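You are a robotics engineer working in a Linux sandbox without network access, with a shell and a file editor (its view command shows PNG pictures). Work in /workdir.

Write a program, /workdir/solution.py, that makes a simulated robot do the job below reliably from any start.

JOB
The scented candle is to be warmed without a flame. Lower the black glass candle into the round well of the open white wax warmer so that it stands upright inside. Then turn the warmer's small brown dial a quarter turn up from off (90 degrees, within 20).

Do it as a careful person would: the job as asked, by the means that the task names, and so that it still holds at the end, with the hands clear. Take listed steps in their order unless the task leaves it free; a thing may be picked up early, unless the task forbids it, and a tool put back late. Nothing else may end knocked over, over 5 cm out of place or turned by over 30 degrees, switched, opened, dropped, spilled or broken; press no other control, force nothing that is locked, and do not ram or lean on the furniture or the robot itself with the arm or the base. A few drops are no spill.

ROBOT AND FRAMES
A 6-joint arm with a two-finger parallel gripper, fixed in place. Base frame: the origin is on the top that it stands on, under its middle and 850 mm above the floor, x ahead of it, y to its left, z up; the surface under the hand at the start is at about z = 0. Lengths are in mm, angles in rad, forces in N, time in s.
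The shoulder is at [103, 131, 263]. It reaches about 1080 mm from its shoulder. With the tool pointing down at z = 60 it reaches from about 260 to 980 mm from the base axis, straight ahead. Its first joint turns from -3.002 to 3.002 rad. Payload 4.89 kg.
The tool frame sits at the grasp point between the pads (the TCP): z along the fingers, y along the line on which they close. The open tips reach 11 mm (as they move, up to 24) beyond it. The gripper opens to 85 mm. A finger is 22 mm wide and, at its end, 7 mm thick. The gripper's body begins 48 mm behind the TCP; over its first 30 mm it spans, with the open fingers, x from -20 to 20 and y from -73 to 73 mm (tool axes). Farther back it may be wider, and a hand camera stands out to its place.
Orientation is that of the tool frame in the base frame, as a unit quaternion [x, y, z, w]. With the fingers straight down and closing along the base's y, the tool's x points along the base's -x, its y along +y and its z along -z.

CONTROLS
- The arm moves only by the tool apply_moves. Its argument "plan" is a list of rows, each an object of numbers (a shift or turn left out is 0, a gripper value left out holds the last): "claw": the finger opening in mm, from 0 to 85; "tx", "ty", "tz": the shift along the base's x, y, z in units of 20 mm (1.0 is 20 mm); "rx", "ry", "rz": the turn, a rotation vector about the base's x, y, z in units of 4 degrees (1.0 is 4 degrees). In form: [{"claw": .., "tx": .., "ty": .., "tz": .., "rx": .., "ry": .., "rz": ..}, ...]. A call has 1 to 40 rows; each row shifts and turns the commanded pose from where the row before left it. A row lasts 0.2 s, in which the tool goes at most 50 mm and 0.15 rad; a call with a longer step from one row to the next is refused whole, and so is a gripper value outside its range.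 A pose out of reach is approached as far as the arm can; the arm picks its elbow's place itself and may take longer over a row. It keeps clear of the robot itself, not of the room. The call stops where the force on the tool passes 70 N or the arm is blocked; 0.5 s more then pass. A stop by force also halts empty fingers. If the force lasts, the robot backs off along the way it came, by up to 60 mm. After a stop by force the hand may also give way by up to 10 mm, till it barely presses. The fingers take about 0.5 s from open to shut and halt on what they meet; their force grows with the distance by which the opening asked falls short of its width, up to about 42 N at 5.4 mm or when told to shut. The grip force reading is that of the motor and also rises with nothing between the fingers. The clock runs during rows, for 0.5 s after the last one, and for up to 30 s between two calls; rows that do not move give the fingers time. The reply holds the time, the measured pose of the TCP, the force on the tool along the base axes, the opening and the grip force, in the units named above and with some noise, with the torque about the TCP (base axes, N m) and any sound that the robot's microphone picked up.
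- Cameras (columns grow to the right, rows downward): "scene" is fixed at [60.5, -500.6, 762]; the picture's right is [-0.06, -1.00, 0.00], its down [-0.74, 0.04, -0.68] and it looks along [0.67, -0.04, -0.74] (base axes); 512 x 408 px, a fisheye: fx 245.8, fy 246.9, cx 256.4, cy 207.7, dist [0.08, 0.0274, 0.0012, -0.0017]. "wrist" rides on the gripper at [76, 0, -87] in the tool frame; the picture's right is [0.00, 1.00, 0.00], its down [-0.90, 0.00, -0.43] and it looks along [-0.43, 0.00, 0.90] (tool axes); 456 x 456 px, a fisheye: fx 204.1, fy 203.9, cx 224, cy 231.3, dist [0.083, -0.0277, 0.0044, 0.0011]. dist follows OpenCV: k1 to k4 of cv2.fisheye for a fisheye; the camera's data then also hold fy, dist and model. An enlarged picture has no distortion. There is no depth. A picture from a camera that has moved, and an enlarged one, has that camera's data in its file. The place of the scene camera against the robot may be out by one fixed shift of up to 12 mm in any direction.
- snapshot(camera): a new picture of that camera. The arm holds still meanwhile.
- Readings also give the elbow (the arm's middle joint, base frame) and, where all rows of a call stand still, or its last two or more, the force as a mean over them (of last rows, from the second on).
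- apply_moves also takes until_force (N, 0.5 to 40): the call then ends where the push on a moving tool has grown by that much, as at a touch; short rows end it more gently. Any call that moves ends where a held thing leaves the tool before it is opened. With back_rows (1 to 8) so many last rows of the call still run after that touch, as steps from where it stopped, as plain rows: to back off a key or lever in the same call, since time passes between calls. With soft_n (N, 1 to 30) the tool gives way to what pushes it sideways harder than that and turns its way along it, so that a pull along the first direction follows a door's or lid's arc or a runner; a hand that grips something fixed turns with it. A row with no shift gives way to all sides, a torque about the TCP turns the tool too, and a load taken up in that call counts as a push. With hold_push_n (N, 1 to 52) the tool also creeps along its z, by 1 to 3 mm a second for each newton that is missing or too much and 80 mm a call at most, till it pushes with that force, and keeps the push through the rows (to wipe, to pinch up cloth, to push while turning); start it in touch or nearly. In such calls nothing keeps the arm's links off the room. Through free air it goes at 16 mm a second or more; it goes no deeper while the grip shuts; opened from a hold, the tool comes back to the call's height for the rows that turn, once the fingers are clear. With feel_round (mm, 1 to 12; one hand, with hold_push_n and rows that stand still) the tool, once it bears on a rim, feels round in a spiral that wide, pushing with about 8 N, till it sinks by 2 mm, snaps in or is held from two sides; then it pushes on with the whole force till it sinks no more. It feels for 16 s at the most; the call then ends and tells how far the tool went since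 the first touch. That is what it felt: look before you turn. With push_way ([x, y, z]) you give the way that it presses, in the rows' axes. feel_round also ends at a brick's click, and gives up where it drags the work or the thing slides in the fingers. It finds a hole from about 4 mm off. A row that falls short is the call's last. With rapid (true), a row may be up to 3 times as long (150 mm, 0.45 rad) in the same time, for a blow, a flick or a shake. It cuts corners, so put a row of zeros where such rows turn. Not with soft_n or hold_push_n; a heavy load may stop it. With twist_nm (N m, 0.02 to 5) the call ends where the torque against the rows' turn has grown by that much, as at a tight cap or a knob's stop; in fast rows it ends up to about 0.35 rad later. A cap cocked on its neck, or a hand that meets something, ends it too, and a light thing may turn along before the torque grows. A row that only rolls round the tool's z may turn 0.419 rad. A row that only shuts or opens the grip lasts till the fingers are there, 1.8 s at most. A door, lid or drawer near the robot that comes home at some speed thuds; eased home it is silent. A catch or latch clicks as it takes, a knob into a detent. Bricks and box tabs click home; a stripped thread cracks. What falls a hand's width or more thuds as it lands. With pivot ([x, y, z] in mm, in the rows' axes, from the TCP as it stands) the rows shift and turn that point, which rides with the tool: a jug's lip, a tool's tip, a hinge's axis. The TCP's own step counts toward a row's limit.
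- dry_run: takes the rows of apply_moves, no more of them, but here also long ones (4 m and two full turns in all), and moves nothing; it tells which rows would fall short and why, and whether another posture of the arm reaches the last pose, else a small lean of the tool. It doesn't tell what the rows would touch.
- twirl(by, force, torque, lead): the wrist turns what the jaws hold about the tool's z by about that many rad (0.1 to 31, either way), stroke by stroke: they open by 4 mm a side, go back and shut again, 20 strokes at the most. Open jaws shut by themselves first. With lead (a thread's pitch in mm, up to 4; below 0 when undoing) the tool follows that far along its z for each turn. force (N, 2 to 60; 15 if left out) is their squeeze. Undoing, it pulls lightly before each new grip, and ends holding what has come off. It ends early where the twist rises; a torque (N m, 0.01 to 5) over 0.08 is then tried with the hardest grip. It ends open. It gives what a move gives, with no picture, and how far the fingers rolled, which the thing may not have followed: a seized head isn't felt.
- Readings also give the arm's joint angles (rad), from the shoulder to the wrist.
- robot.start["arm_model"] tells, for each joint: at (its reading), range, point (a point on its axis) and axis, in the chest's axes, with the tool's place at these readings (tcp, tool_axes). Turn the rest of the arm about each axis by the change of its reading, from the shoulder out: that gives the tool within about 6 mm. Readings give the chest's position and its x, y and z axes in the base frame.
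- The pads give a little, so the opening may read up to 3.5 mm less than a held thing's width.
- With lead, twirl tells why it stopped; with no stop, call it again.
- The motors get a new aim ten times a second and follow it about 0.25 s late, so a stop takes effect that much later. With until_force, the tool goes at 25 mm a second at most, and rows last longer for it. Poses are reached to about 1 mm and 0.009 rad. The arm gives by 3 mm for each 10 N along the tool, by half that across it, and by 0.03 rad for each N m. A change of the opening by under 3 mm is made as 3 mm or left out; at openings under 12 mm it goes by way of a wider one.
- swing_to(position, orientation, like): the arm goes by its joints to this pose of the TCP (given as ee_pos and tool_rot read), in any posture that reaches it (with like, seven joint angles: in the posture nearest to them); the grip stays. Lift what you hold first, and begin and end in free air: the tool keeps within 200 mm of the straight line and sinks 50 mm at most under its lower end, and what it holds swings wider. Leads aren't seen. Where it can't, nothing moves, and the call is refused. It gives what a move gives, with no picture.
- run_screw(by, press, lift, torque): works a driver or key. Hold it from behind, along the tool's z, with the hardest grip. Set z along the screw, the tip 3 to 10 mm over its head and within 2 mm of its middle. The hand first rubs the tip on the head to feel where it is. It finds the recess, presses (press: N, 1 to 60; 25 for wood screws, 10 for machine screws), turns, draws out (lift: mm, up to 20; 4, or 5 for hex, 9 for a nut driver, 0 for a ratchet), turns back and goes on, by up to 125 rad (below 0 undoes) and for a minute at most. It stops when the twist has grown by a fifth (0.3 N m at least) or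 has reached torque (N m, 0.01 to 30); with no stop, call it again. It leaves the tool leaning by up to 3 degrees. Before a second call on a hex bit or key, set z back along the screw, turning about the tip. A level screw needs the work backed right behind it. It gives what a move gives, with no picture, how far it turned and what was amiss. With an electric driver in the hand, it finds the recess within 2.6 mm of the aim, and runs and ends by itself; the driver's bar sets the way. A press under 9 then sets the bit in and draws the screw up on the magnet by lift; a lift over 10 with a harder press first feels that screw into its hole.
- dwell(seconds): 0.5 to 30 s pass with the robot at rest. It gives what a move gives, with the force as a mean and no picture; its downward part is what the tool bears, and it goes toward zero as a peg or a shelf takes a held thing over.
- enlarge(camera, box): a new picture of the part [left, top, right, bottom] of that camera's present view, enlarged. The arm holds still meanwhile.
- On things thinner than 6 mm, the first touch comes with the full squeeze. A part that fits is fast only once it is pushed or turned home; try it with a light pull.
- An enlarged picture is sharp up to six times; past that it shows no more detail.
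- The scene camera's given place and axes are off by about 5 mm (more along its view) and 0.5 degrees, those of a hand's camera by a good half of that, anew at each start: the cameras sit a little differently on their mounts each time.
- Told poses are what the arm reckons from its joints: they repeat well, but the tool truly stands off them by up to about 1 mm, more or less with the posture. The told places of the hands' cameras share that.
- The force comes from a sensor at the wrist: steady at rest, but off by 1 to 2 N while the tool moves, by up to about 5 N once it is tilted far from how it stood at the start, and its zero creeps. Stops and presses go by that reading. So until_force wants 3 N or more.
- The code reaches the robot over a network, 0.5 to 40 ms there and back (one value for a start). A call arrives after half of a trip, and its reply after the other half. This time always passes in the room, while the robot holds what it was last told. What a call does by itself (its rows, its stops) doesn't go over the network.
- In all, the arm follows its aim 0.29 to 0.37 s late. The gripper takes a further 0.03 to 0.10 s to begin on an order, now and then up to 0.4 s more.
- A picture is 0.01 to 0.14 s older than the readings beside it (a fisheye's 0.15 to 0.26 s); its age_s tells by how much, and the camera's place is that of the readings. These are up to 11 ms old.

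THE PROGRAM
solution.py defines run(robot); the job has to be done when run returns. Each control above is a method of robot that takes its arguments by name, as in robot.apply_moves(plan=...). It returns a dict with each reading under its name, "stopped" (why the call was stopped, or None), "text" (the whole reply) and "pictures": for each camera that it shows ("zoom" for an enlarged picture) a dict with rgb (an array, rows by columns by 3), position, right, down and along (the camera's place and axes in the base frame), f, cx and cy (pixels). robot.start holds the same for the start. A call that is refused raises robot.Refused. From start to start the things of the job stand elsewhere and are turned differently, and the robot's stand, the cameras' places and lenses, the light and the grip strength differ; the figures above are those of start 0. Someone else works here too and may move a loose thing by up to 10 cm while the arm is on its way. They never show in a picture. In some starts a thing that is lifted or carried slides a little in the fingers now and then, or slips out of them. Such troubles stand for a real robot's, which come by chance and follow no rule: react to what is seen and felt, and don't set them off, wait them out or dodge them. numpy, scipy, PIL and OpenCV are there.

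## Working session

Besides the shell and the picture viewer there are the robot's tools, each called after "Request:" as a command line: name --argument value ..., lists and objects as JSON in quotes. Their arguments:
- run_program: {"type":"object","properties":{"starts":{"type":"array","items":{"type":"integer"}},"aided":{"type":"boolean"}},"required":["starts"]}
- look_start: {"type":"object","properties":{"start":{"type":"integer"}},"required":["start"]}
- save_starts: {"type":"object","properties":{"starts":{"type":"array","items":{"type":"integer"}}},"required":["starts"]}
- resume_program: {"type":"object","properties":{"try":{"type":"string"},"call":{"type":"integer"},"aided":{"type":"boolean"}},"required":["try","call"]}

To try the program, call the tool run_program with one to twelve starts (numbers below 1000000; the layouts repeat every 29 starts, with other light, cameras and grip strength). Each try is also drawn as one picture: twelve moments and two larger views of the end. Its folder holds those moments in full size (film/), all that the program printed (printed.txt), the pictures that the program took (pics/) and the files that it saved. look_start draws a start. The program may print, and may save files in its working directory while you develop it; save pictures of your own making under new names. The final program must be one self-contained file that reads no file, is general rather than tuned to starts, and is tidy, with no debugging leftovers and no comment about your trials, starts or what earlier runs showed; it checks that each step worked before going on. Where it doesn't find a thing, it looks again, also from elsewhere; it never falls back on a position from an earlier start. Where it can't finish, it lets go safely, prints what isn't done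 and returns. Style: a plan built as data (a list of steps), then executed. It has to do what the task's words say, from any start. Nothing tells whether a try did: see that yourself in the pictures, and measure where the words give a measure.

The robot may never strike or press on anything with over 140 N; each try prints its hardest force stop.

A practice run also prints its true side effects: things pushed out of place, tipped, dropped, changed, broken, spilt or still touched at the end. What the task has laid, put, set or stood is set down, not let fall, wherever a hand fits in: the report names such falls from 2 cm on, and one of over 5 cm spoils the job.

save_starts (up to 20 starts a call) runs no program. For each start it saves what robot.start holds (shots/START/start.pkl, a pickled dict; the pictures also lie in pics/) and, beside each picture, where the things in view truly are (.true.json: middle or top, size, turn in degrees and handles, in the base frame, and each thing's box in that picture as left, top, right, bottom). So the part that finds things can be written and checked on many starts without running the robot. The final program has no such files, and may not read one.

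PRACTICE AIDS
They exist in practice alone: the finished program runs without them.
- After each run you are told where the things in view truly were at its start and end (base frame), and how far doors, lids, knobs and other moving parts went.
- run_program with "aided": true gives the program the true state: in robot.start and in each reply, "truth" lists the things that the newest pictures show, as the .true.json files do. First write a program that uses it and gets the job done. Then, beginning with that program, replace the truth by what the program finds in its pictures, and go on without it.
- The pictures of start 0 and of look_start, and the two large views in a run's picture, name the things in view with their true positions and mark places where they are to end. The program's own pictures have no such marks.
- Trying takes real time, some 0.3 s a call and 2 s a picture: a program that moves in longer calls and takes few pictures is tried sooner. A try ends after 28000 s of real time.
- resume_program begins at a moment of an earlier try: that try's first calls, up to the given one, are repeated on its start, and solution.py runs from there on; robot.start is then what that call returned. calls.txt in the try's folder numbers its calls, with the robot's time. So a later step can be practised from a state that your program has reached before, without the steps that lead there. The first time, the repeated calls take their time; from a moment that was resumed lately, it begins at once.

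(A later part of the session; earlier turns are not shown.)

Request:
run_program --starts '[122,123,124,125,126,127,128,129,130,131,132,133]'

```text
start 122: the program ran to its end; ended at 114 s after 66 calls; force stops 0; side effects: none; picture: runs/013_start122/film.png
truly, at the start (base frame, mm): scented candle middle [338.0, -205.0, 39.0], turned -116.0 degrees; wax pot top [771.0, -134.0, 60.0], turned -45.0 degrees; wax warmer dial middle [718.0, -227.0, 61.0], turned to 0.0 degrees (shut 0.0, open 180.0); brush soap bottle pump middle [670.0, -383.0, 171.0], slid to -0.0 (shut 0.0, open 13.0); nail polish bottle middle [484.0, -201.0, 38.0], turned -25.0 degrees; nail polish bottle middle [460.0, -177.0, 38.0], turned -35.0 degrees; nail lamp sixty second button middle [583.0, -29.0, 98.0], slid to -0.0 (shut 0.0, open 4.0); mouth guard middle [559.0, -240.0, 10.0], turned -45.0 degrees; nail polish bottle middle [435.0, -152.0, 38.0], turned -45.0 degrees; cleaning tablet middle [497.0, -259.0, 7.0], turned -45.0 degrees; cleaning tablet middle [518.0, -281.0, 7.0], turned -45.0 degrees; mouth guard dish middle [541.0, -258.0, 6.0], turned -45.0 degrees; cleaning tablet middle [540.0, -302.0, 7.0], turned -45.0 degrees; nail tip stand middle [509.0, -127.0, 17.0], turned -45.0 degrees; nail polish bottle middle [414.0, -131.0, 38.0], turned -25.0 degrees; nail lamp thirty second button middle [544.0, 11.0, 98.0], slid to -0.0 (shut 0.0, open 4.0)
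truly, at the end (base frame, mm): scented candle middle [772.0, -136.0, 99.0], turned -98.0 degrees; wax pot top [771.0, -134.0, 60.0], turned -45.0 degrees; wax warmer dial middle [718.0, -227.0, 61.0], turned to 90.1 degrees (shut 0.0, open 180.0); brush soap bottle pump middle [670.0, -383.0, 171.0], slid to -0.0 (shut 0.0, open 13.0); wax warmer lid middle [823.0, -82.0, 172.0], turned to 88.0 degrees (shut 0.0, open 88.0); make-up brush middle [755.0, -404.0, 82.0], turned -45.0 degrees; wax warmer middle [750.0, -155.0, 49.0], turned -45.0 degrees; make-up brush middle [795.0, -393.0, 82.0], turned -45.0 degrees; brush soap bottle middle [675.0, -378.0, 73.0], turned -45.0 degrees; make-up brush middle [784.0, -433.0, 82.0], turned -45.0 degrees; soaking cup middle [622.0, -339.0, 35.0], turned -45.0 degrees; nail lamp sixty second button middle [583.0, -29.0, 98.0], slid to -0.0 (shut 0.0, open 4.0); wax warmer plug middle [946.0, -72.0, 150.0], turned -45.0 degrees; brush pot middle [778.0, -410.0, 43.0], turned -45.0 degrees; mouth guard middle [559.0, -240.0, 10.0], turned -45.0 degrees; brush washer start button middle [881.0, -338.0, 37.0], slid to -0.0 (shut 0.0, open 4.0)
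truly, parts that move: wax warmer dial turns from 0 (shut) to 180 (open) degrees: 0 at the start, 0 to 90.1 on the way, 90.1 at the end; brush soap bottle pump slides from 0 (shut) to 13 (open) mm: -0 at the start, -0 to -0 on the way, -0 at the end; nail lamp sixty second button slides from 0 (shut) to 4 (open) mm: -0 at the start, -0 to -0 on the way, -0 at the end; nail lamp thirty second button slides from 0 (shut) to 4 (open) mm: -0 at the start, -0 to -0 on the way, -0 at the end; wax warmer lid turns from 0 (shut) to 88 (open) degrees: 88 at the start, 88 to 88 on the way, 88 at the end; brush washer start button slides from 0 (shut) to 4 (open) mm: -0 at the start, -0 to -0 on the way, -0 at the end
Could not grip the candle: the candle is no longer where it was seen.
Done: the candle stands in the well and the dial is seen at 90 degrees.

start 123: the program ran to its end; ended at 104 s after 57 calls; force stops 0; side effects: none; picture: runs/013_start123/film.png
truly, at the start (base frame, mm): scented candle middle [217.0, -255.0, 39.0], turned 162.0 degrees; wax pot top [771.0, -134.0, 60.0], turned -45.0 degrees; wax warmer dial middle [718.0, -227.0, 61.0], turned to 0.0 degrees (shut 0.0, open 180.0); nail polish bottle middle [460.0, -177.0, 38.0], turned -35.0 degrees; nail polish bottle middle [435.0, -152.0, 38.0], turned -45.0 degrees; nail polish bottle middle [484.0, -202.0, 38.0], turned -25.0 degrees; cleaning tablet middle [497.0, -260.0, 7.0], turned -45.0 degrees; nail polish bottle middle [414.0, -131.0, 38.0], turned -25.0 degrees; cleaning tablet middle [518.0, -281.0, 7.0], turned -45.0 degrees; nail polish bottle middle [389.0, -106.0, 38.0], turned -35.0 degrees; cleaning tablet middle [540.0, -302.0, 7.0], turned -45.0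 degrees; nail polish bottle middle [364.0, -81.0, 38.0], turned -45.0 degrees; brush soap bottle pump middle [670.0, -383.0, 171.0], slid to -0.0 (shut 0.0, open 13.0); mouth guard dish middle [541.0, -258.0, 6.0], turned -45.0 degrees; mouth guard middle [559.0, -240.0, 10.0], turned -45.0 degrees
truly, at the end (base frame, mm): scented candle middle [770.0, -134.0, 99.0], turned 140.0 degrees; wax pot top [771.0, -134.0, 60.0], turned -45.0 degrees; wax warmer dial middle [718.0, -227.0, 61.0], turned to 90.4 degrees (shut 0.0, open 180.0); brush soap bottle pump middle [670.0, -383.0, 171.0], slid to -0.0 (shut 0.0, open 13.0); wax warmer lid middle [822.0, -83.0, 172.0], turned to 88.0 degrees (shut 0.0, open 88.0); make-up brush middle [755.0, -405.0, 82.0], turned -45.0 degrees; wax warmer middle [750.0, -156.0, 49.0], turned -45.0 degrees; make-up brush middle [795.0, -393.0, 82.0], turned -45.0 degrees; brush soap bottle middle [675.0, -378.0, 73.0], turned -45.0 degrees; make-up brush middle [784.0, -433.0, 82.0], turned -45.0 degrees; soaking cup middle [622.0, -339.0, 35.0], turned -45.0 degrees; wax warmer plug middle [946.0, -72.0, 150.0], turned -45.0 degrees; nail lamp sixty second button middle [583.0, -29.0, 98.0], slid to -0.0 (shut 0.0, open 4.0); brush pot middle [778.0, -410.0, 43.0], turned -45.0 degrees; mouth guard middle [559.0, -240.0, 10.0], turned -45.0 degrees; brush washer start button middle [880.0, -339.0, 37.0], slid to -0.0 (shut 0.0, open 4.0)
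truly, parts that move: wax warmer dial turns from 0 (shut) to 180 (open) degrees: 0 at the start, 0 to 90.4 on the way, 90.4 at the end; brush soap bottle pump slides from 0 (shut) to 13 (open) mm: -0 at the start, -0 to -0 on the way, -0 at the end; wax warmer lid turns from 0 (shut) to 88 (open) degrees: 88 at the start, 88 to 88 on the way, 88 at the end; nail lamp sixty second button slides from 0 (shut) to 4 (open) mm: -0 at the start, -0 to -0 on the way, -0 at the end; nail lamp thirty second button slides from 0 (shut) to 4 (open) mm: -0 at the start, -0 to -0 on the way, -0 at the end; brush washer start button slides from 0 (shut) to 4 (open) mm: -0 at the start, -0 to -0 on the way, -0 at the end
Done: the candle stands in the well and the dial is seen at 90 degrees.

start 124: the program ran to its end; ended at 116 s after 66 calls; force stops 0; side effects: none; picture: runs/013_start124/film.png
truly, at the start (base frame, mm): scented candle middle [383.0, -232.0, 39.0], turned 77.0 degrees; wax pot top [803.0, -198.0, 60.0], turned -60.0 degrees; wax warmer dial middle [727.0, -274.0, 61.0], turned to 0.0 degrees (shut 0.0, open 180.0); brush soap bottle pump middle [706.0, -418.0, 171.0], slid to -0.0 (shut 0.0, open 13.0); cleaning tablet middle [554.0, -316.0, 7.0], turned -45.0 degrees; cleaning tablet middle [533.0, -295.0, 7.0], turned -45.0 degrees; cleaning tablet middle [575.0, -337.0, 7.0], turned -45.0 degrees; nail polish bottle middle [520.0, -237.0, 38.0], turned -25.0 degrees; nail polish bottle middle [495.0, -212.0, 38.0], turned -35.0 degrees; mouth guard dish middle [576.0, -293.0, 6.0], turned -45.0 degrees; soaking cup middle [658.0, -375.0, 35.0], turned -45.0 degrees; brush soap bottle middle [711.0, -413.0, 73.0], turned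 -45.0 degrees; nail polish bottle middle [470.0, -187.0, 38.0], turned -45.0 degrees; mouth guard middle [594.0, -276.0, 10.0], turned -45.0 degrees; rinsing cup middle [690.0, -463.0, 30.0], turned -45.0 degrees; nail polish bottle middle [449.0, -166.0, 38.0], turned -25.0 degrees
truly, at the end (base frame, mm): scented candle middle [802.0, -200.0, 99.0], turned 71.0 degrees; wax pot top [802.0, -199.0, 60.0], turned -59.0 degrees; wax warmer dial middle [728.0, -276.0, 61.0], turned to 90.2 degrees (shut 0.0, open 180.0); brush soap bottle pump middle [706.0, -418.0, 171.0], slid to -0.0 (shut 0.0, open 13.0); wax warmer lid middle [865.0, -162.0, 172.0], turned to 87.9 degrees (shut 0.0, open 88.0); make-up brush middle [790.0, -440.0, 82.0], turned -45.0 degrees; brush soap bottle middle [711.0, -413.0, 73.0], turned -45.0 degrees; wax warmer middle [777.0, -215.0, 49.0], turned -59.0 degrees; make-up brush middle [830.0, -428.0, 82.0], turned -45.0 degrees; soaking cup middle [658.0, -375.0, 35.0], turned -45.0 degrees; make-up brush middle [820.0, -468.0, 82.0], turned -45.0 degrees; mouth guard middle [594.0, -276.0, 10.0], turned -45.0 degrees; nail lamp sixty second button middle [619.0, -64.0, 98.0], slid to -0.0 (shut 0.0, open 4.0); brush pot middle [813.0, -445.0, 43.0], turned -45.0 degrees; mouth guard dish middle [576.0, -293.0, 6.0], turned -45.0 degrees; cleaning tablet middle [575.0, -337.0, 7.0], turned -45.0 degrees
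truly, parts that move: wax warmer dial turns from 0 (shut) to 180 (open) degrees: 0 at the start, 0 to 90.2 on the way, 90.2 at the end; brush soap bottle pump slides from 0 (shut) to 13 (open) mm: -0 at the start, -0 to -0 on the way, -0 at the end; wax warmer lid turns from 0 (shut) to 88 (open) degrees: 88 at the start, 87.9 to 88 on the way, 87.9 at the end; nail lamp sixty second button slides from 0 (shut) to 4 (open) mm: -0 at the start, -0 to -0 on the way, -0 at the end; nail lamp thirty second button slides from 0 (shut) to 4 (open) mm: -0 at the start, -0 to -0 on the way, -0 at the end; brush washer start button slides from 0 (shut) to 4 (open) mm: -0 at the start, -0 to -0 on the way, -0 at the end
Could not grip the candle: the candle is no longer where it was seen.
Done: the candle stands in the well and the dial is seen at 90 degrees.

start 125: the program ran to its end; ended at 101 s after 57 calls; force stops 0; side effects: none; picture: runs/013_start125/film.png
truly, at the start (base frame, mm): scented candle middle [315.0, -381.0, 39.0], turned -6.0 degrees; wax pot top [752.0, -140.0, 60.0], turned -45.0 degrees; wax warmer dial middle [699.0, -233.0, 61.0], turned to 0.0 degrees (shut 0.0, open 180.0); brush soap bottle pump middle [670.0, -383.0, 171.0], slid to -0.0 (shut 0.0, open 13.0); cleaning tablet middle [497.0, -259.0, 7.0], turned -45.0 degrees; cleaning tablet middle [518.0, -281.0, 7.0], turned -45.0 degrees; nail polish bottle middle [484.0, -201.0, 38.0], turned -25.0 degrees; cleaning tablet middle [540.0, -302.0, 7.0], turned -45.0 degrees; nail polish bottle middle [460.0, -177.0, 38.0], turned -35.0 degrees; nail polish bottle middle [435.0, -152.0, 38.0], turned -45.0 degrees
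truly, at the end (base frame, mm): scented candle middle [754.0, -143.0, 99.0], turned 16.0 degrees; wax pot top [752.0, -140.0, 60.0], turned -45.0 degrees; wax warmer dial middle [699.0, -233.0, 61.0], turned to 89.7 degrees (shut 0.0, open 180.0); brush soap bottle pump middle [670.0, -383.0, 171.0], slid to -0.0 (shut 0.0, open 13.0); wax warmer lid middle [804.0, -89.0, 172.0], turned to 88.0 degrees (shut 0.0, open 88.0); make-up brush middle [755.0, -404.0, 82.0], turned -45.0 degrees; wax warmer middle [731.0, -161.0, 49.0], turned -45.0 degrees; make-up brush middle [795.0, -393.0, 82.0], turned -45.0 degrees; brush soap bottle middle [675.0, -378.0, 73.0], turned -45.0 degrees; soaking cup middle [622.0, -339.0, 35.0], turned -45.0 degrees; make-up brush middle [784.0, -433.0, 82.0], turned -45.0 degrees; nail lamp sixty second button middle [583.0, -29.0, 98.0], slid to -0.0 (shut 0.0, open 4.0); mouth guard middle [559.0, -240.0, 10.0], turned -45.0 degrees; brush pot middle [778.0, -410.0, 43.0], turned -45.0 degrees; mouth guard dish middle [541.0, -258.0, 6.0], turned -45.0 degrees; wax warmer plug middle [946.0, -72.0, 150.0], turned -45.0 degrees
truly, parts that move: wax warmer dial turns from 0 (shut) to 180 (open) degrees: 0 at the start, 0 to 89.7 on the way, 89.7 at the end; brush soap bottle pump slides from 0 (shut) to 13 (open) mm: -0 at the start, -0 to -0 on the way, -0 at the end; wax warmer lid turns from 0 (shut) to 88 (open) degrees: 88 at the start, 88 to 88 on the way, 88 at the end; nail lamp sixty second button slides from 0 (shut) to 4 (open) mm: -0 at the start, -0 to -0 on the way, -0 at the end; nail lamp thirty second button slides from 0 (shut) to 4 (open) mm: -0 at the start, -0 to -0 on the way, -0 at the end; brush washer start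 button slides from 0 (shut) to 4 (open) mm: -0 at the start, -0 to -0 on the way, -0 at the end
Done: the candle stands in the well and the dial is seen at 90 degrees.

start 126: the program ran to its end; ended at 160 s after 90 calls; force stops 0; side effects: none; picture: runs/013_start126/film.png
truly, at the start (base frame, mm): scented candle middle [149.0, -281.0, 39.0], turned -137.0 degrees; wax pot top [735.0, -99.0, 60.0], turned -45.0 degrees; wax warmer dial middle [682.0, -191.0, 61.0], turned to 0.0 degrees (shut 0.0, open 180.0); brush soap bottle pump middle [635.0, -348.0, 171.0], slid to -0.0 (shut 0.0, open 13.0)
truly, at the end (base frame, mm): scented candle middle [733.0, -99.0, 99.0], turned -126.0 degrees; wax pot top [735.0, -99.0, 60.0], turned -45.0 degrees; wax warmer dial middle [683.0, -192.0, 61.0], turned to 90.3 degrees (shut 0.0, open 180.0); brush soap bottle pump middle [635.0, -348.0, 171.0], slid to -0.0 (shut 0.0, open 13.0); wax warmer lid middle [787.0, -47.0, 172.0], turned to 88.0 degrees (shut 0.0, open 88.0); make-up brush middle [720.0, -369.0, 82.0], turned -45.0 degrees; wax warmer middle [714.0, -120.0, 49.0], turned -45.0 degrees; make-up brush middle [759.0, -358.0, 82.0], turned -45.0 degrees; brush soap bottle middle [640.0, -343.0, 73.0], turned -45.0 degrees; make-up brush middle [749.0, -398.0, 82.0], turned -45.0 degrees; soaking cup middle [587.0, -304.0, 35.0], turned -45.0 degrees; wax warmer plug middle [911.0, -36.0, 150.0], turned -45.0 degrees; nail lamp sixty second button middle [548.0, 7.0, 98.0], slid to -0.0 (shut 0.0, open 4.0); brush pot middle [743.0, -374.0, 43.0], turned -45.0 degrees; mouth guard middle [523.0, -205.0, 10.0], turned -45.0 degrees; brush washer start button middle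 [845.0, -303.0, 37.0], slid to -0.0 (shut 0.0, open 4.0)
truly, parts that move: wax warmer dial turns from 0 (shut) to 180 (open) degrees: 0 at the start, 0 to 90.3 on the way, 90.3 at the end; brush soap bottle pump slides from 0 (shut) to 13 (open) mm: -0 at the start, -0 to -0 on the way, -0 at the end; wax warmer lid turns from 0 (shut) to 88 (open) degrees: 88 at the start, 88 to 88 on the way, 88 at the end; nail lamp sixty second button slides from 0 (shut) to 4 (open) mm: -0 at the start, -0 to -0 on the way, -0 at the end; nail lamp thirty second button slides from 0 (shut) to 4 (open) mm: -0 at the start, -0 to -0 on the way, -0 at the end; electric toothbrush button slides from 0 (shut) to 4 (open) mm: -0 at the start, -0 to -0 on the way, -0 at the end; brush washer start button slides from 0 (shut) to 4 (open) mm: -0 at the start, -0 to -0 on the way, -0 at the end
Could not lift the candle: the candle has slipped out of the fingers.
Could not grip the candle: the candle is no longer where it was seen.
Done: the candle stands in the well and the dial is seen at 90 degrees.

start 127: the program ran to its end; ended at 104 s after 57 calls; force stops 0; side effects: none; picture: runs/013_start127/film.png
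truly, at the start (base frame, mm): scented candle middle [221.0, -361.0, 39.0], turned -29.0 degrees; wax pot top [806.0, -169.0, 60.0], turned -45.0 degrees; wax warmer dial middle [753.0, -262.0, 61.0], turned to 0.0 degrees (shut 0.0, open 180.0); brush soap bottle pump middle [706.0, -418.0, 171.0], slid to -0.0 (shut 0.0, open 13.0); cleaning tablet middle [575.0, -337.0, 7.0], turned -45.0 degrees; cleaning tablet middle [554.0, -316.0, 7.0], turned -45.0 degrees; cleaning tablet middle [533.0, -295.0, 7.0], turned -45.0 degrees; brush soap bottle middle [711.0, -413.0, 73.0], turned -45.0 degrees; soaking cup middle [658.0, -375.0, 35.0], turned -45.0 degrees; nail polish bottle middle [520.0, -237.0, 38.0], turned -25.0 degrees; mouth guard dish middle [576.0, -293.0, 6.0], turned -45.0 degrees; rinsing cup middle [690.0, -463.0, 30.0], turned -45.0 degrees; nail polish bottle middle [495.0, -212.0, 38.0], turned -35.0 degrees; mouth guard middle [594.0, -276.0, 10.0], turned -45.0 degrees; nail polish bottle middle [470.0, -187.0, 38.0], turned -45.0 degrees; make-up brush middle [790.0, -440.0, 82.0], turned -45.0 degrees
truly, at the end (base frame, mm): scented candle middle [804.0, -168.0, 99.0], turned -12.0 degrees; wax pot top [806.0, -170.0, 60.0], turned -45.0 degrees; wax warmer dial middle [753.0, -262.0, 61.0], turned to 90.2 degrees (shut 0.0, open 180.0); brush soap bottle pump middle [706.0, -418.0, 171.0], slid to -0.0 (shut 0.0, open 13.0); wax warmer lid middle [858.0, -118.0, 172.0], turned to 88.0 degrees (shut 0.0, open 88.0); make-up brush middle [790.0, -440.0, 82.0], turned -45.0 degrees; wax warmer middle [785.0, -191.0, 49.0], turned -45.0 degrees; make-up brush middle [830.0, -428.0, 82.0], turned -45.0 degrees; brush soap bottle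 middle [711.0, -413.0, 73.0], turned -45.0 degrees; make-up brush middle [820.0, -468.0, 82.0], turned -45.0 degrees; soaking cup middle [658.0, -375.0, 35.0], turned -45.0 degrees; wax warmer plug middle [982.0, -107.0, 150.0], turned -45.0 degrees; nail lamp sixty second button middle [619.0, -64.0, 98.0], slid to -0.0 (shut 0.0, open 4.0); brush pot middle [813.0, -445.0, 43.0], turned -45.0 degrees; mouth guard middle [594.0, -276.0, 10.0], turned -45.0 degrees; brush washer start button middle [916.0, -374.0, 37.0], slid to -0.0 (shut 0.0, open 4.0)
truly, parts that move: wax warmer dial turns from 0 (shut) to 180 (open) degrees: 0 at the start, 0 to 90.2 on the way, 90.2 at the end; brush soap bottle pump slides from 0 (shut) to 13 (open) mm: -0 at the start, -0 to -0 on the way, -0 at the end; nail lamp sixty second button slides from 0 (shut) to 4 (open) mm: -0 at the start, -0 to -0 on the way, -0 at the end; wax warmer lid turns from 0 (shut) to 88 (open) degrees: 88 at the start, 88 to 88 on the way, 88 at the end; nail lamp thirty second button slides from 0 (shut) to 4 (open) mm: -0 at the start, -0 to -0 on the way, -0 at the end; top bench drawer slides from 0 (shut) to 400 (open) mm: 0 at the start, 0 to 0 on the way, 0 at the end; brush washer start button slides from 0 (shut) to 4 (open) mm: -0 at the start, -0 to -0 on the way, -0 at the end
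Done: the candle stands in the well and the dial is seen at 90 degrees.

start 128: the program ran to its end; ended at 95 s after 55 calls; force stops 0; side effects: none; picture: runs/013_start128/film.png
truly, at the start (base frame, mm): scented candle middle [426.0, -339.0, 39.0], turned 94.0 degrees; wax pot top [776.0, -177.0, 60.0], turned -46.0 degrees; wax warmer dial middle [722.0, -269.0, 61.0], turned to 0.0 degrees (shut 0.0, open 180.0); clay mask tube middle [591.0, 101.0, 660.0], turned 141.0 degrees; day cream jar middle [651.0, 61.0, 624.0], turned -45.0 degrees; nail lamp thirty second button middle [544.0, 11.0, 98.0], slid to -0.0 (shut 0.0, open 4.0); nail lamp sixty second button middle [583.0, -29.0, 98.0], slid to -0.0 (shut 0.0, open 4.0); serum bottle middle [623.0, 136.0, 655.0], turned -132.0 degrees; night cream jar middle [699.0, 111.0, 624.0], turned -47.0 degrees; nail lamp middle [583.0, 11.0, 48.0], turned -45.0 degrees; uv steriliser plug middle [607.0, 268.0, 150.0], turned -45.0 degrees; uv steriliser start button middle [410.0, 85.0, 43.0], slid to -0.0 (shut 0.0, open 4.0); toothpaste tube middle [690.0, 5.0, 675.0], turned -50.0 degrees; uv steriliser lid middle [402.0, 205.0, 64.0], turned to -0.0 degrees (shut 0.0, open 105.0); nail lamp plug middle [776.0, 98.0, 150.0], turned -45.0 degrees; nail tip stand middle [438.0, -56.0, 17.0], turned -45.0 degrees
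truly, at the end (base frame, mm): scented candle middle [776.0, -180.0, 99.0], turned 105.0 degrees; wax pot top [776.0, -178.0, 60.0], turned -46.0 degrees; wax warmer dial middle [722.0, -270.0, 61.0], turned to 89.3 degrees (shut 0.0, open 180.0); brush soap bottle pump middle [670.0, -383.0, 171.0], slid to -0.0 (shut 0.0, open 13.0); wax warmer lid middle [828.0, -126.0, 172.0], turned to 88.0 degrees (shut 0.0, open 88.0); make-up brush middle [755.0, -404.0, 82.0], turned -45.0 degrees; make-up brush middle [795.0, -393.0, 82.0], turned -45.0 degrees; brush soap bottle middle [675.0, -378.0, 73.0], turned -45.0 degrees; make-up brush middle [784.0, -433.0, 82.0], turned -45.0 degrees; wax warmer middle [754.0, -198.0, 49.0], turned -46.0 degrees; soaking cup middle [622.0, -339.0, 35.0], turned -45.0 degrees; brush pot middle [778.0, -410.0, 43.0], turned -45.0 degrees; brush washer start button middle [881.0, -338.0, 37.0], slid to -0.0 (shut 0.0, open 4.0); rinsing cup middle [654.0, -428.0, 30.0], turned -45.0 degrees; brush washer middle [897.0, -290.0, 63.0], turned -45.0 degrees; mouth guard middle [559.0, -240.0, 10.0], turned -45.0 degrees
truly, parts that move: wax warmer dial turns from 0 (shut) to 180 (open) degrees: 0 at the start, 0 to 89.3 on the way, 89.3 at the end; nail lamp thirty second button slides from 0 (shut) to 4 (open) mm: -0 at the start, -0 to -0 on the way, -0 at the end; nail lamp sixty second button slides from 0 (shut) to 4 (open) mm: -0 at the start, -0 to -0 on the way, -0 at the end; uv steriliser start button slides from 0 (shut) to 4 (open) mm: -0 at the start, -0 to -0 on the way, -0 at the end; uv steriliser lid turns from 0 (shut) to 105 (open) degrees: -0 at the start, -0 to -0 on the way, -0 at the end; brush soap bottle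 pump slides from 0 (shut) to 13 (open) mm: -0 at the start, -0 to -0 on the way, -0 at the end; wax warmer lid turns from 0 (shut) to 88 (open) degrees: 88 at the start, 88 to 88 on the way, 88 at the end; top bench drawer slides from 0 (shut) to 400 (open) mm: 0 at the start, 0 to 0 on the way, 0 at the end
Done: the candle stands in the well and the dial is seen at 88 degrees.

start 129: the program ran to its end; ended at 133 s after 75 calls; force stops 0; side effects: none; picture: runs/013_start129/film.png
truly, at the start (base frame, mm): scented candle middle [254.0, -385.0, 39.0], turned -162.0 degrees; wax pot top [764.0, -164.0, 60.0], turned -47.0 degrees; wax warmer dial middle [707.0, -254.0, 61.0], turned to 0.0 degrees (shut 0.0, open 180.0); brush soap bottle pump middle [706.0, -418.0, 171.0], slid to -0.0 (shut 0.0, open 13.0); nail polish bottle middle [520.0, -237.0, 38.0], turned -25.0 degrees; cleaning tablet middle [533.0, -295.0, 7.0], turned -45.0 degrees; nail polish bottle middle [495.0, -212.0, 38.0], turned -35.0 degrees; cleaning tablet middle [554.0, -316.0, 7.0], turned -45.0 degrees; cleaning tablet middle [575.0, -337.0, 7.0], turned -45.0 degrees; nail polish bottle middle [470.0, -187.0, 38.0], turned -45.0 degrees; nail polish bottle middle [449.0, -166.0, 38.0], turned -25.0 degrees; mouth guard dish middle [576.0, -293.0, 6.0], turned -45.0 degrees; nail polish bottle middle [424.0, -141.0, 38.0], turned -35.0 degrees; mouth guard middle [594.0, -276.0, 10.0], turned -45.0 degrees; soaking cup middle [658.0, -375.0, 35.0], turned -45.0 degrees; nail polish bottle middle [400.0, -117.0, 38.0], turned -45.0 degrees
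truly, at the end (base frame, mm): scented candle middle [762.0, -164.0, 99.0], turned -145.0 degrees; wax pot top [764.0, -164.0, 60.0], turned -47.0 degrees; wax warmer dial middle [707.0, -255.0, 61.0], turned to 89.7 degrees (shut 0.0, open 180.0); brush soap bottle pump middle [706.0, -418.0, 171.0], slid to -0.0 (shut 0.0, open 13.0); wax warmer lid middle [817.0, -114.0, 172.0], turned to 88.0 degrees (shut 0.0, open 88.0); wax warmer middle [742.0, -185.0, 49.0], turned -47.0 degrees; brush soap bottle middle [711.0, -413.0, 73.0], turned -45.0 degrees; make-up brush middle [790.0, -440.0, 82.0], turned -45.0 degrees; make-up brush middle [830.0, -428.0, 82.0], turned -45.0 degrees; nail lamp sixty second button middle [619.0, -64.0, 98.0], slid to -0.0 (shut 0.0, open 4.0); soaking cup middle [658.0, -375.0, 35.0], turned -45.0 degrees; mouth guard middle [594.0, -276.0, 10.0], turned -45.0 degrees; make-up brush middle [820.0, -468.0, 82.0], turned -45.0 degrees; mouth guard dish middle [576.0, -293.0, 6.0], turned -45.0 degrees; cleaning tablet middle [575.0, -337.0, 7.0], turned -45.0 degrees; nail polish bottle middle [520.0, -237.0, 38.0], turned -25.0 degrees
truly, parts that move: wax warmer dial turns from 0 (shut) to 180 (open) degrees: 0 at the start, 0 to 89.7 on the way, 89.7 at the end; brush soap bottle pump slides from 0 (shut) to 13 (open) mm: -0 at the start, -0 to -0 on the way, -0 at the end; wax warmer lid turns from 0 (shut) to 88 (open) degrees: 88 at the start, 88 to 88 on the way, 88 at the end; nail lamp sixty second button slides from 0 (shut) to 4 (open) mm: -0 at the start, -0 to -0 on the way, -0 at the end; nail lamp thirty second button slides from 0 (shut) to 4 (open) mm: -0 at the start, -0 to -0 on the way, -0 at the end; uv steriliser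 start button slides from 0 (shut) to 4 (open) mm: -0 at the start, -0 to -0 on the way, -0 at the end; top bench drawer slides from 0 (shut) to 400 (open) mm: 0 at the start, 0 to 0 on the way, 0 at the end
Could not lift the candle: the candle has slipped out of the fingers.
Done: the candle stands in the well and the dial is seen at 90 degrees.

start 130: the program ran to its end; ended at 96 s after 55 calls; force stops 0; side effects: none; picture: runs/013_start130/film.png
truly, at the start (base frame, mm): scented candle middle [308.0, -270.0, 39.0], turned 132.0 degrees; wax pot top [726.0, -126.0, 60.0], turned -29.0 degrees; wax warmer dial middle [700.0, -230.0, 61.0], turned to 0.0 degrees (shut 0.0, open 180.0); serum bottle middle [741.0, -50.0, 655.0], turned -40.0 degrees; brush soap bottle pump middle [635.0, -348.0, 171.0], slid to -0.0 (shut 0.0, open 13.0); toothpaste tube middle [655.0, 41.0, 675.0], turned -50.0 degrees; wax warmer lid middle [762.0, -62.0, 172.0], turned to 88.0 degrees (shut 0.0, open 88.0); cotton pad pack middle [712.0, 3.0, 675.0], turned -45.0 degrees; nail lamp sixty second button middle [548.0, 7.0, 98.0], slid to -0.0 (shut 0.0, open 4.0); mouthwash bottle middle [798.0, -96.0, 700.0], turned 140.0 degrees; nail lamp thirty second button middle [508.0, 46.0, 98.0], slid to -0.0 (shut 0.0, open 4.0); brush soap bottle middle [640.0, -343.0, 73.0], turned -45.0 degrees; nail polish bottle middle [449.0, -166.0, 38.0], turned -25.0 degrees; make-up brush middle [720.0, -369.0, 82.0], turned -45.0 degrees; mouth guard middle [523.0, -205.0, 10.0], turned -45.0 degrees; wax warmer middle [712.0, -152.0, 49.0], turned -29.0 degrees
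truly, at the end (base frame, mm): scented candle middle [727.0, -128.0, 99.0], turned 166.0 degrees; wax pot top [726.0, -126.0, 60.0], turned -29.0 degrees; wax warmer dial middle [700.0, -230.0, 61.0], turned to 89.8 degrees (shut 0.0, open 180.0); brush soap bottle pump middle [635.0, -348.0, 171.0], slid to -0.0 (shut 0.0, open 13.0); wax warmer lid middle [762.0, -62.0, 172.0], turned to 88.0 degrees (shut 0.0, open 88.0); make-up brush middle [720.0, -369.0, 82.0], turned -45.0 degrees; make-up brush middle [759.0, -358.0, 82.0], turned -45.0 degrees; brush soap bottle middle [640.0, -343.0, 73.0], turned -45.0 degrees; make-up brush middle [749.0, -398.0, 82.0], turned -45.0 degrees; wax warmer middle [712.0, -152.0, 49.0], turned -29.0 degrees; soaking cup middle [587.0, -304.0, 35.0], turned -45.0 degrees; brush pot middle [743.0, -374.0, 43.0], turned -45.0 degrees; brush washer start button middle [845.0, -303.0, 37.0], slid to -0.0 (shut 0.0, open 4.0); brush washer middle [862.0, -255.0, 63.0], turned -45.0 degrees; wax warmer plug middle [911.0, -36.0, 150.0], turned -45.0 degrees; rinsing cup middle [619.0, -392.0, 30.0], turned -45.0 degrees
truly, parts that move: wax warmer dial turns from 0 (shut) to 180 (open) degrees: 0 at the start, 0 to 89.8 on the way, 89.8 at the end; brush soap bottle pump slides from 0 (shut) to 13 (open) mm: -0 at the start, -0 to -0 on the way, -0 at the end; wax warmer lid turns from 0 (shut) to 88 (open) degrees: 88 at the start, 88 to 88 on the way, 88 at the end; nail lamp sixty second button slides from 0 (shut) to 4 (open) mm: -0 at the start, -0 to -0 on the way, -0 at the end; nail lamp thirty second button slides from 0 (shut) to 4 (open) mm: -0 at the start, -0 to -0 on the way, -0 at the end; brush washer start button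 slides from 0 (shut) to 4 (open) mm: -0 at the start, -0 to -0 on the way, -0 at the end
Done: the candle stands in the well and the dial is seen at 90 degrees.

start 131: the program ran to its end; ended at 96 s after 55 calls; force stops 0; side effects: none; picture: runs/013_start131/film.png
truly, at the start (base frame, mm): scented candle middle [544.0, -442.0, 39.0], turned 144.0 degrees; wax pot top [771.0, -134.0, 60.0], turned -45.0 degrees; wax warmer dial middle [718.0, -227.0, 61.0], turned to 0.0 degrees (shut 0.0, open 180.0); brush soap bottle pump middle [670.0, -383.0, 171.0], slid to -0.0 (shut 0.0, open 13.0); cleaning tablet middle [518.0, -281.0, 7.0], turned -45.0 degrees; cleaning tablet middle [497.0, -260.0, 7.0], turned -45.0 degrees; nail polish bottle middle [484.0, -202.0, 38.0], turned -25.0 degrees; cleaning tablet middle [540.0, -302.0, 7.0], turned -45.0 degrees; brush soap bottle middle [675.0, -378.0, 73.0], turned -45.0 degrees; nail polish bottle middle [460.0, -177.0, 38.0], turned -35.0 degrees; soaking cup middle [622.0, -339.0, 35.0], turned -45.0 degrees; mouth guard dish middle [541.0, -258.0, 6.0], turned -45.0 degrees; mouth guard middle [559.0, -240.0, 10.0], turned -45.0 degrees; nail polish bottle middle [435.0, -152.0, 38.0], turned -45.0 degrees; rinsing cup middle [654.0, -428.0, 30.0], turned -45.0 degrees; nail polish bottle middle [414.0, -131.0, 38.0], turned -25.0 degrees
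truly, at the end (base frame, mm): scented candle middle [773.0, -138.0, 99.0], turned 136.0 degrees; wax pot top [771.0, -135.0, 60.0], turned -45.0 degrees; wax warmer dial middle [719.0, -228.0, 61.0], turned to 90.5 degrees (shut 0.0, open 180.0); brush soap bottle pump middle [670.0, -383.0, 171.0], slid to -0.0 (shut 0.0, open 13.0); wax warmer lid middle [822.0, -83.0, 172.0], turned to 88.0 degrees (shut 0.0, open 88.0); make-up brush middle [755.0, -405.0, 82.0], turned -45.0 degrees; make-up brush middle [795.0, -393.0, 82.0], turned -45.0 degrees; wax warmer middle [750.0, -156.0, 49.0], turned -45.0 degrees; brush soap bottle middle [675.0, -378.0, 73.0], turned -45.0 degrees; make-up brush middle [784.0, -433.0, 82.0], turned -45.0 degrees; soaking cup middle [622.0, -339.0, 35.0], turned -45.0 degrees; wax warmer plug middle [946.0, -72.0, 150.0], turned -45.0 degrees; nail lamp sixty second button middle [583.0, -29.0, 98.0], slid to -0.0 (shut 0.0, open 4.0); brush pot middle [778.0, -410.0, 43.0], turned -45.0 degrees; mouth guard middle [559.0, -240.0, 10.0], turned -45.0 degrees; brush washer start button middle [880.0, -339.0, 37.0], slid to -0.0 (shut 0.0, open 4.0)
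truly, parts that move: wax warmer dial turns from 0 (shut) to 180 (open) degrees: 0 at the start, 0 to 90.5 on the way, 90.5 at the end; brush soap bottle pump slides from 0 (shut) to 13 (open) mm: -0 at the start, -0 to -0 on the way, -0 at the end; wax warmer lid turns from 0 (shut) to 88 (open) degrees: 88 at the start, 88 to 88 on the way, 88 at the end; nail lamp sixty second button slides from 0 (shut) to 4 (open) mm: -0 at the start, -0 to -0 on the way, -0 at the end; nail lamp thirty second button slides from 0 (shut) to 4 (open) mm: -0 at the start, -0 to -0 on the way, -0 at the end; top bench drawer slides from 0 (shut) to 400 (open) mm: 0 at the start, 0 to 0 on the way, 0 at the end; brush washer start button slides from 0 (shut) to 4 (open) mm: -0 at the start, -0 to -0 on the way, -0 at the end
Done: the candle stands in the well and the dial is seen at 90 degrees.

start 132: the program ran to its end; ended at 96 s after 55 calls; force stops 0; side effects: none; picture: runs/013_start132/film.png
truly, at the start (base frame, mm): scented candle middle [268.0, -245.0, 39.0], turned 100.0 degrees; wax pot top [735.0, -99.0, 60.0], turned -45.0 degrees; wax warmer dial middle [682.0, -191.0, 61.0], turned to 0.0 degrees (shut 0.0, open 180.0); nail lamp sixty second button middle [548.0, 7.0, 98.0], slid to -0.0 (shut 0.0, open 4.0); wax warmer lid middle [787.0, -47.0, 172.0], turned to 88.0 degrees (shut 0.0, open 88.0); day cream jar middle [615.0, 97.0, 624.0], turned -45.0 degrees; serum bottle middle [741.0, -50.0, 655.0], turned -40.0 degrees; nail lamp thirty second button middle [508.0, 46.0, 98.0], slid to -0.0 (shut 0.0, open 4.0); toothpaste tube middle [655.0, 41.0, 675.0], turned -50.0 degrees; brush soap bottle pump middle [635.0,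 -348.0, 171.0], slid to -0.0 (shut 0.0, open 13.0); cotton pad pack middle [712.0, 3.0, 675.0], turned -45.0 degrees; nail lamp middle [548.0, 46.0, 48.0], turned -45.0 degrees; clay mask tube middle [556.0, 137.0, 660.0], turned 141.0 degrees; nail lamp plug middle [741.0, 133.0, 150.0], turned -45.0 degrees; wax warmer middle [714.0, -120.0, 49.0], turned -45.0 degrees; nail tip stand middle [474.0, -92.0, 17.0], turned -45.0 degrees
truly, at the end (base frame, mm): scented candle middle [736.0, -101.0, 99.0], turned 108.0 degrees; wax warmer dial middle [683.0, -192.0, 61.0], turned to 90.2 degrees (shut 0.0, open 180.0); brush soap bottle pump middle [635.0, -348.0, 171.0], slid to -0.0 (shut 0.0, open 13.0); wax warmer lid middle [787.0, -47.0, 172.0], turned to 88.0 degrees (shut 0.0, open 88.0); make-up brush middle [720.0, -369.0, 82.0], turned -45.0 degrees; make-up brush middle [759.0, -358.0, 82.0], turned -45.0 degrees; wax warmer middle [714.0, -120.0, 49.0], turned -45.0 degrees; brush soap bottle middle [640.0, -343.0, 73.0], turned -45.0 degrees; make-up brush middle [749.0, -398.0, 82.0], turned -45.0 degrees; soaking cup middle [587.0, -304.0, 35.0], turned -45.0 degrees; wax warmer plug middle [911.0, -36.0, 150.0], turned -45.0 degrees; nail lamp sixty second button middle [548.0, 7.0, 98.0], slid to -0.0 (shut 0.0, open 4.0); brush pot middle [743.0, -374.0, 43.0], turned -45.0 degrees; mouth guard middle [523.0, -205.0, 10.0], turned -45.0 degrees; brush washer start button middle [845.0, -303.0, 37.0], slid to -0.0 (shut 0.0, open 4.0); brush washer middle [862.0, -255.0, 63.0], turned -45.0 degrees
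truly, parts that move: wax warmer dial turns from 0 (shut) to 180 (open) degrees: 0 at the start, 0 to 90.2 on the way, 90.2 at the end; nail lamp sixty second button slides from 0 (shut) to 4 (open) mm: -0 at the start, -0 to -0 on the way, -0 at the end; wax warmer lid turns from 0 (shut) to 88 (open) degrees: 88 at the start, 87.9 to 88 on the way, 88 at the end; nail lamp thirty second button slides from 0 (shut) to 4 (open) mm: -0 at the start, -0 to -0 on the way, -0 at the end; brush soap bottle pump slides from 0 (shut) to 13 (open) mm: -0 at the start, -0 to -0 on the way, -0 at the end; brush washer start button slides from 0 (shut) to 4 (open) mm: -0 at the start, -0 to -0 on the way, -0 at the end
Done: the candle stands in the well and the dial is seen at 90 degrees.

start 133: the program ran to its end; ended at 114 s after 64 calls; force stops 0; side effects: none; picture: runs/013_start133/film.png
truly, at the start (base frame, mm): scented candle middle [445.0, -328.0, 39.0], turned 136.0 degrees; wax pot top [739.0, -126.0, 60.0], turned 35.0 degrees; wax warmer dial middle [822.0, -194.0, 61.0], turned to 0.0 degrees (shut 0.0, open 180.0); nail lamp thirty second button middle [544.0, 11.0, 98.0], slid to -0.0 (shut 0.0, open 4.0); uv steriliser plug middle [607.0, 267.0, 150.0], turned -45.0 degrees; uv steriliser lid middle [402.0, 204.0, 64.0], turned to -0.0 degrees (shut 0.0, open 105.0); cotton buds box middle [536.0, 171.0, 643.0], turned -47.0 degrees; uv steriliser start button middle [410.0, 85.0, 43.0], slid to -0.0 (shut 0.0, open 4.0); nail lamp sixty second button middle [583.0, -29.0, 98.0], slid to -0.0 (shut 0.0, open 4.0); clay mask tube middle [591.0, 101.0, 660.0], turned 141.0 degrees; nail lamp middle [583.0, 11.0, 48.0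], turned -45.0 degrees; serum bottle middle [578.0, 215.0, 655.0], turned 138.0 degrees; serum bottle middle [623.0, 135.0, 655.0], turned -132.0 degrees; tooth picks box middle [409.0, 277.0, 645.0], turned 136.0 degrees; dental floss box middle [436.0, 305.0, 635.0], turned -41.0 degrees; wax warmer lid middle [697.0, -66.0, 172.0], turned to 87.8 degrees (shut 0.0, open 88.0)
truly, at the end (base frame, mm): scented candle middle [740.0, -125.0, 99.0], turned -130.0 degrees; wax pot top [739.0, -126.0, 60.0], turned 35.0 degrees; wax warmer dial middle [822.0, -194.0, 61.0], turned to 90.1 degrees (shut 0.0, open 180.0); wax warmer lid middle [697.0, -66.0, 172.0], turned to 87.9 degrees (shut 0.0, open 88.0); wax warmer plug middle [946.0, -72.0, 150.0], turned -45.0 degrees; wax warmer middle [757.0, -150.0, 49.0], turned 35.0 degrees; wax warmer cord middle [829.0, -54.0, 53.0]; make-up brush middle [795.0, -393.0, 82.0], turned -45.0 degrees; brush soap bottle pump middle [670.0, -383.0, 171.0], slid to -0.0 (shut 0.0, open 13.0); brush washer middle [897.0, -291.0, 63.0], turned -45.0 degrees; make-up brush middle [755.0, -405.0, 82.0], turned -45.0 degrees; brush washer start button middle [880.0, -339.0, 37.0], slid to -0.0 (shut 0.0, open 4.0); make-up brush middle [784.0, -433.0, 82.0], turned -45.0 degrees; brush soap bottle middle [675.0, -378.0, 73.0], turned -45.0 degrees; nail lamp plug middle [776.0, 98.0, 150.0], turned -45.0 degrees; brush washer cord middle [1028.0, -212.0, 29.0]
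truly, parts that move: wax warmer dial turns from 0 (shut) to 180 (open) degrees: 0 at the start, 0 to 90.1 on the way, 90.1 at the end; nail lamp thirty second button slides from 0 (shut) to 4 (open) mm: -0 at the start, -0 to -0 on the way, -0 at the end; uv steriliser lid turns from 0 (shut) to 105 (open) degrees: -0 at the start, -0 to -0 on the way, -0 at the end; uv steriliser start button slides from 0 (shut) to 4 (open) mm: -0 at the start, -0 to -0 on the way, -0 at the end; nail lamp sixty second button slides from 0 (shut) to 4 (open) mm: -0 at the start, -0 to -0 on the way, -0 at the end; wax warmer lid turns from 0 (shut) to 88 (open) degrees: 87.8 at the start, 87.8 to 87.9 on the way, 87.9 at the end; brush soap bottle pump slides from 0 (shut) to 13 (open) mm: -0 at the start, -0 to -0 on the way, -0 at the end; brush washer start button slides from 0 (shut) to 4 (open) mm: -0 at the start, -0 to -0 on the way, -0 at the end
Could not grip the candle: the candle is no longer where it was seen.
Done: the candle stands in the well and the dial is seen at 90 degrees.
```

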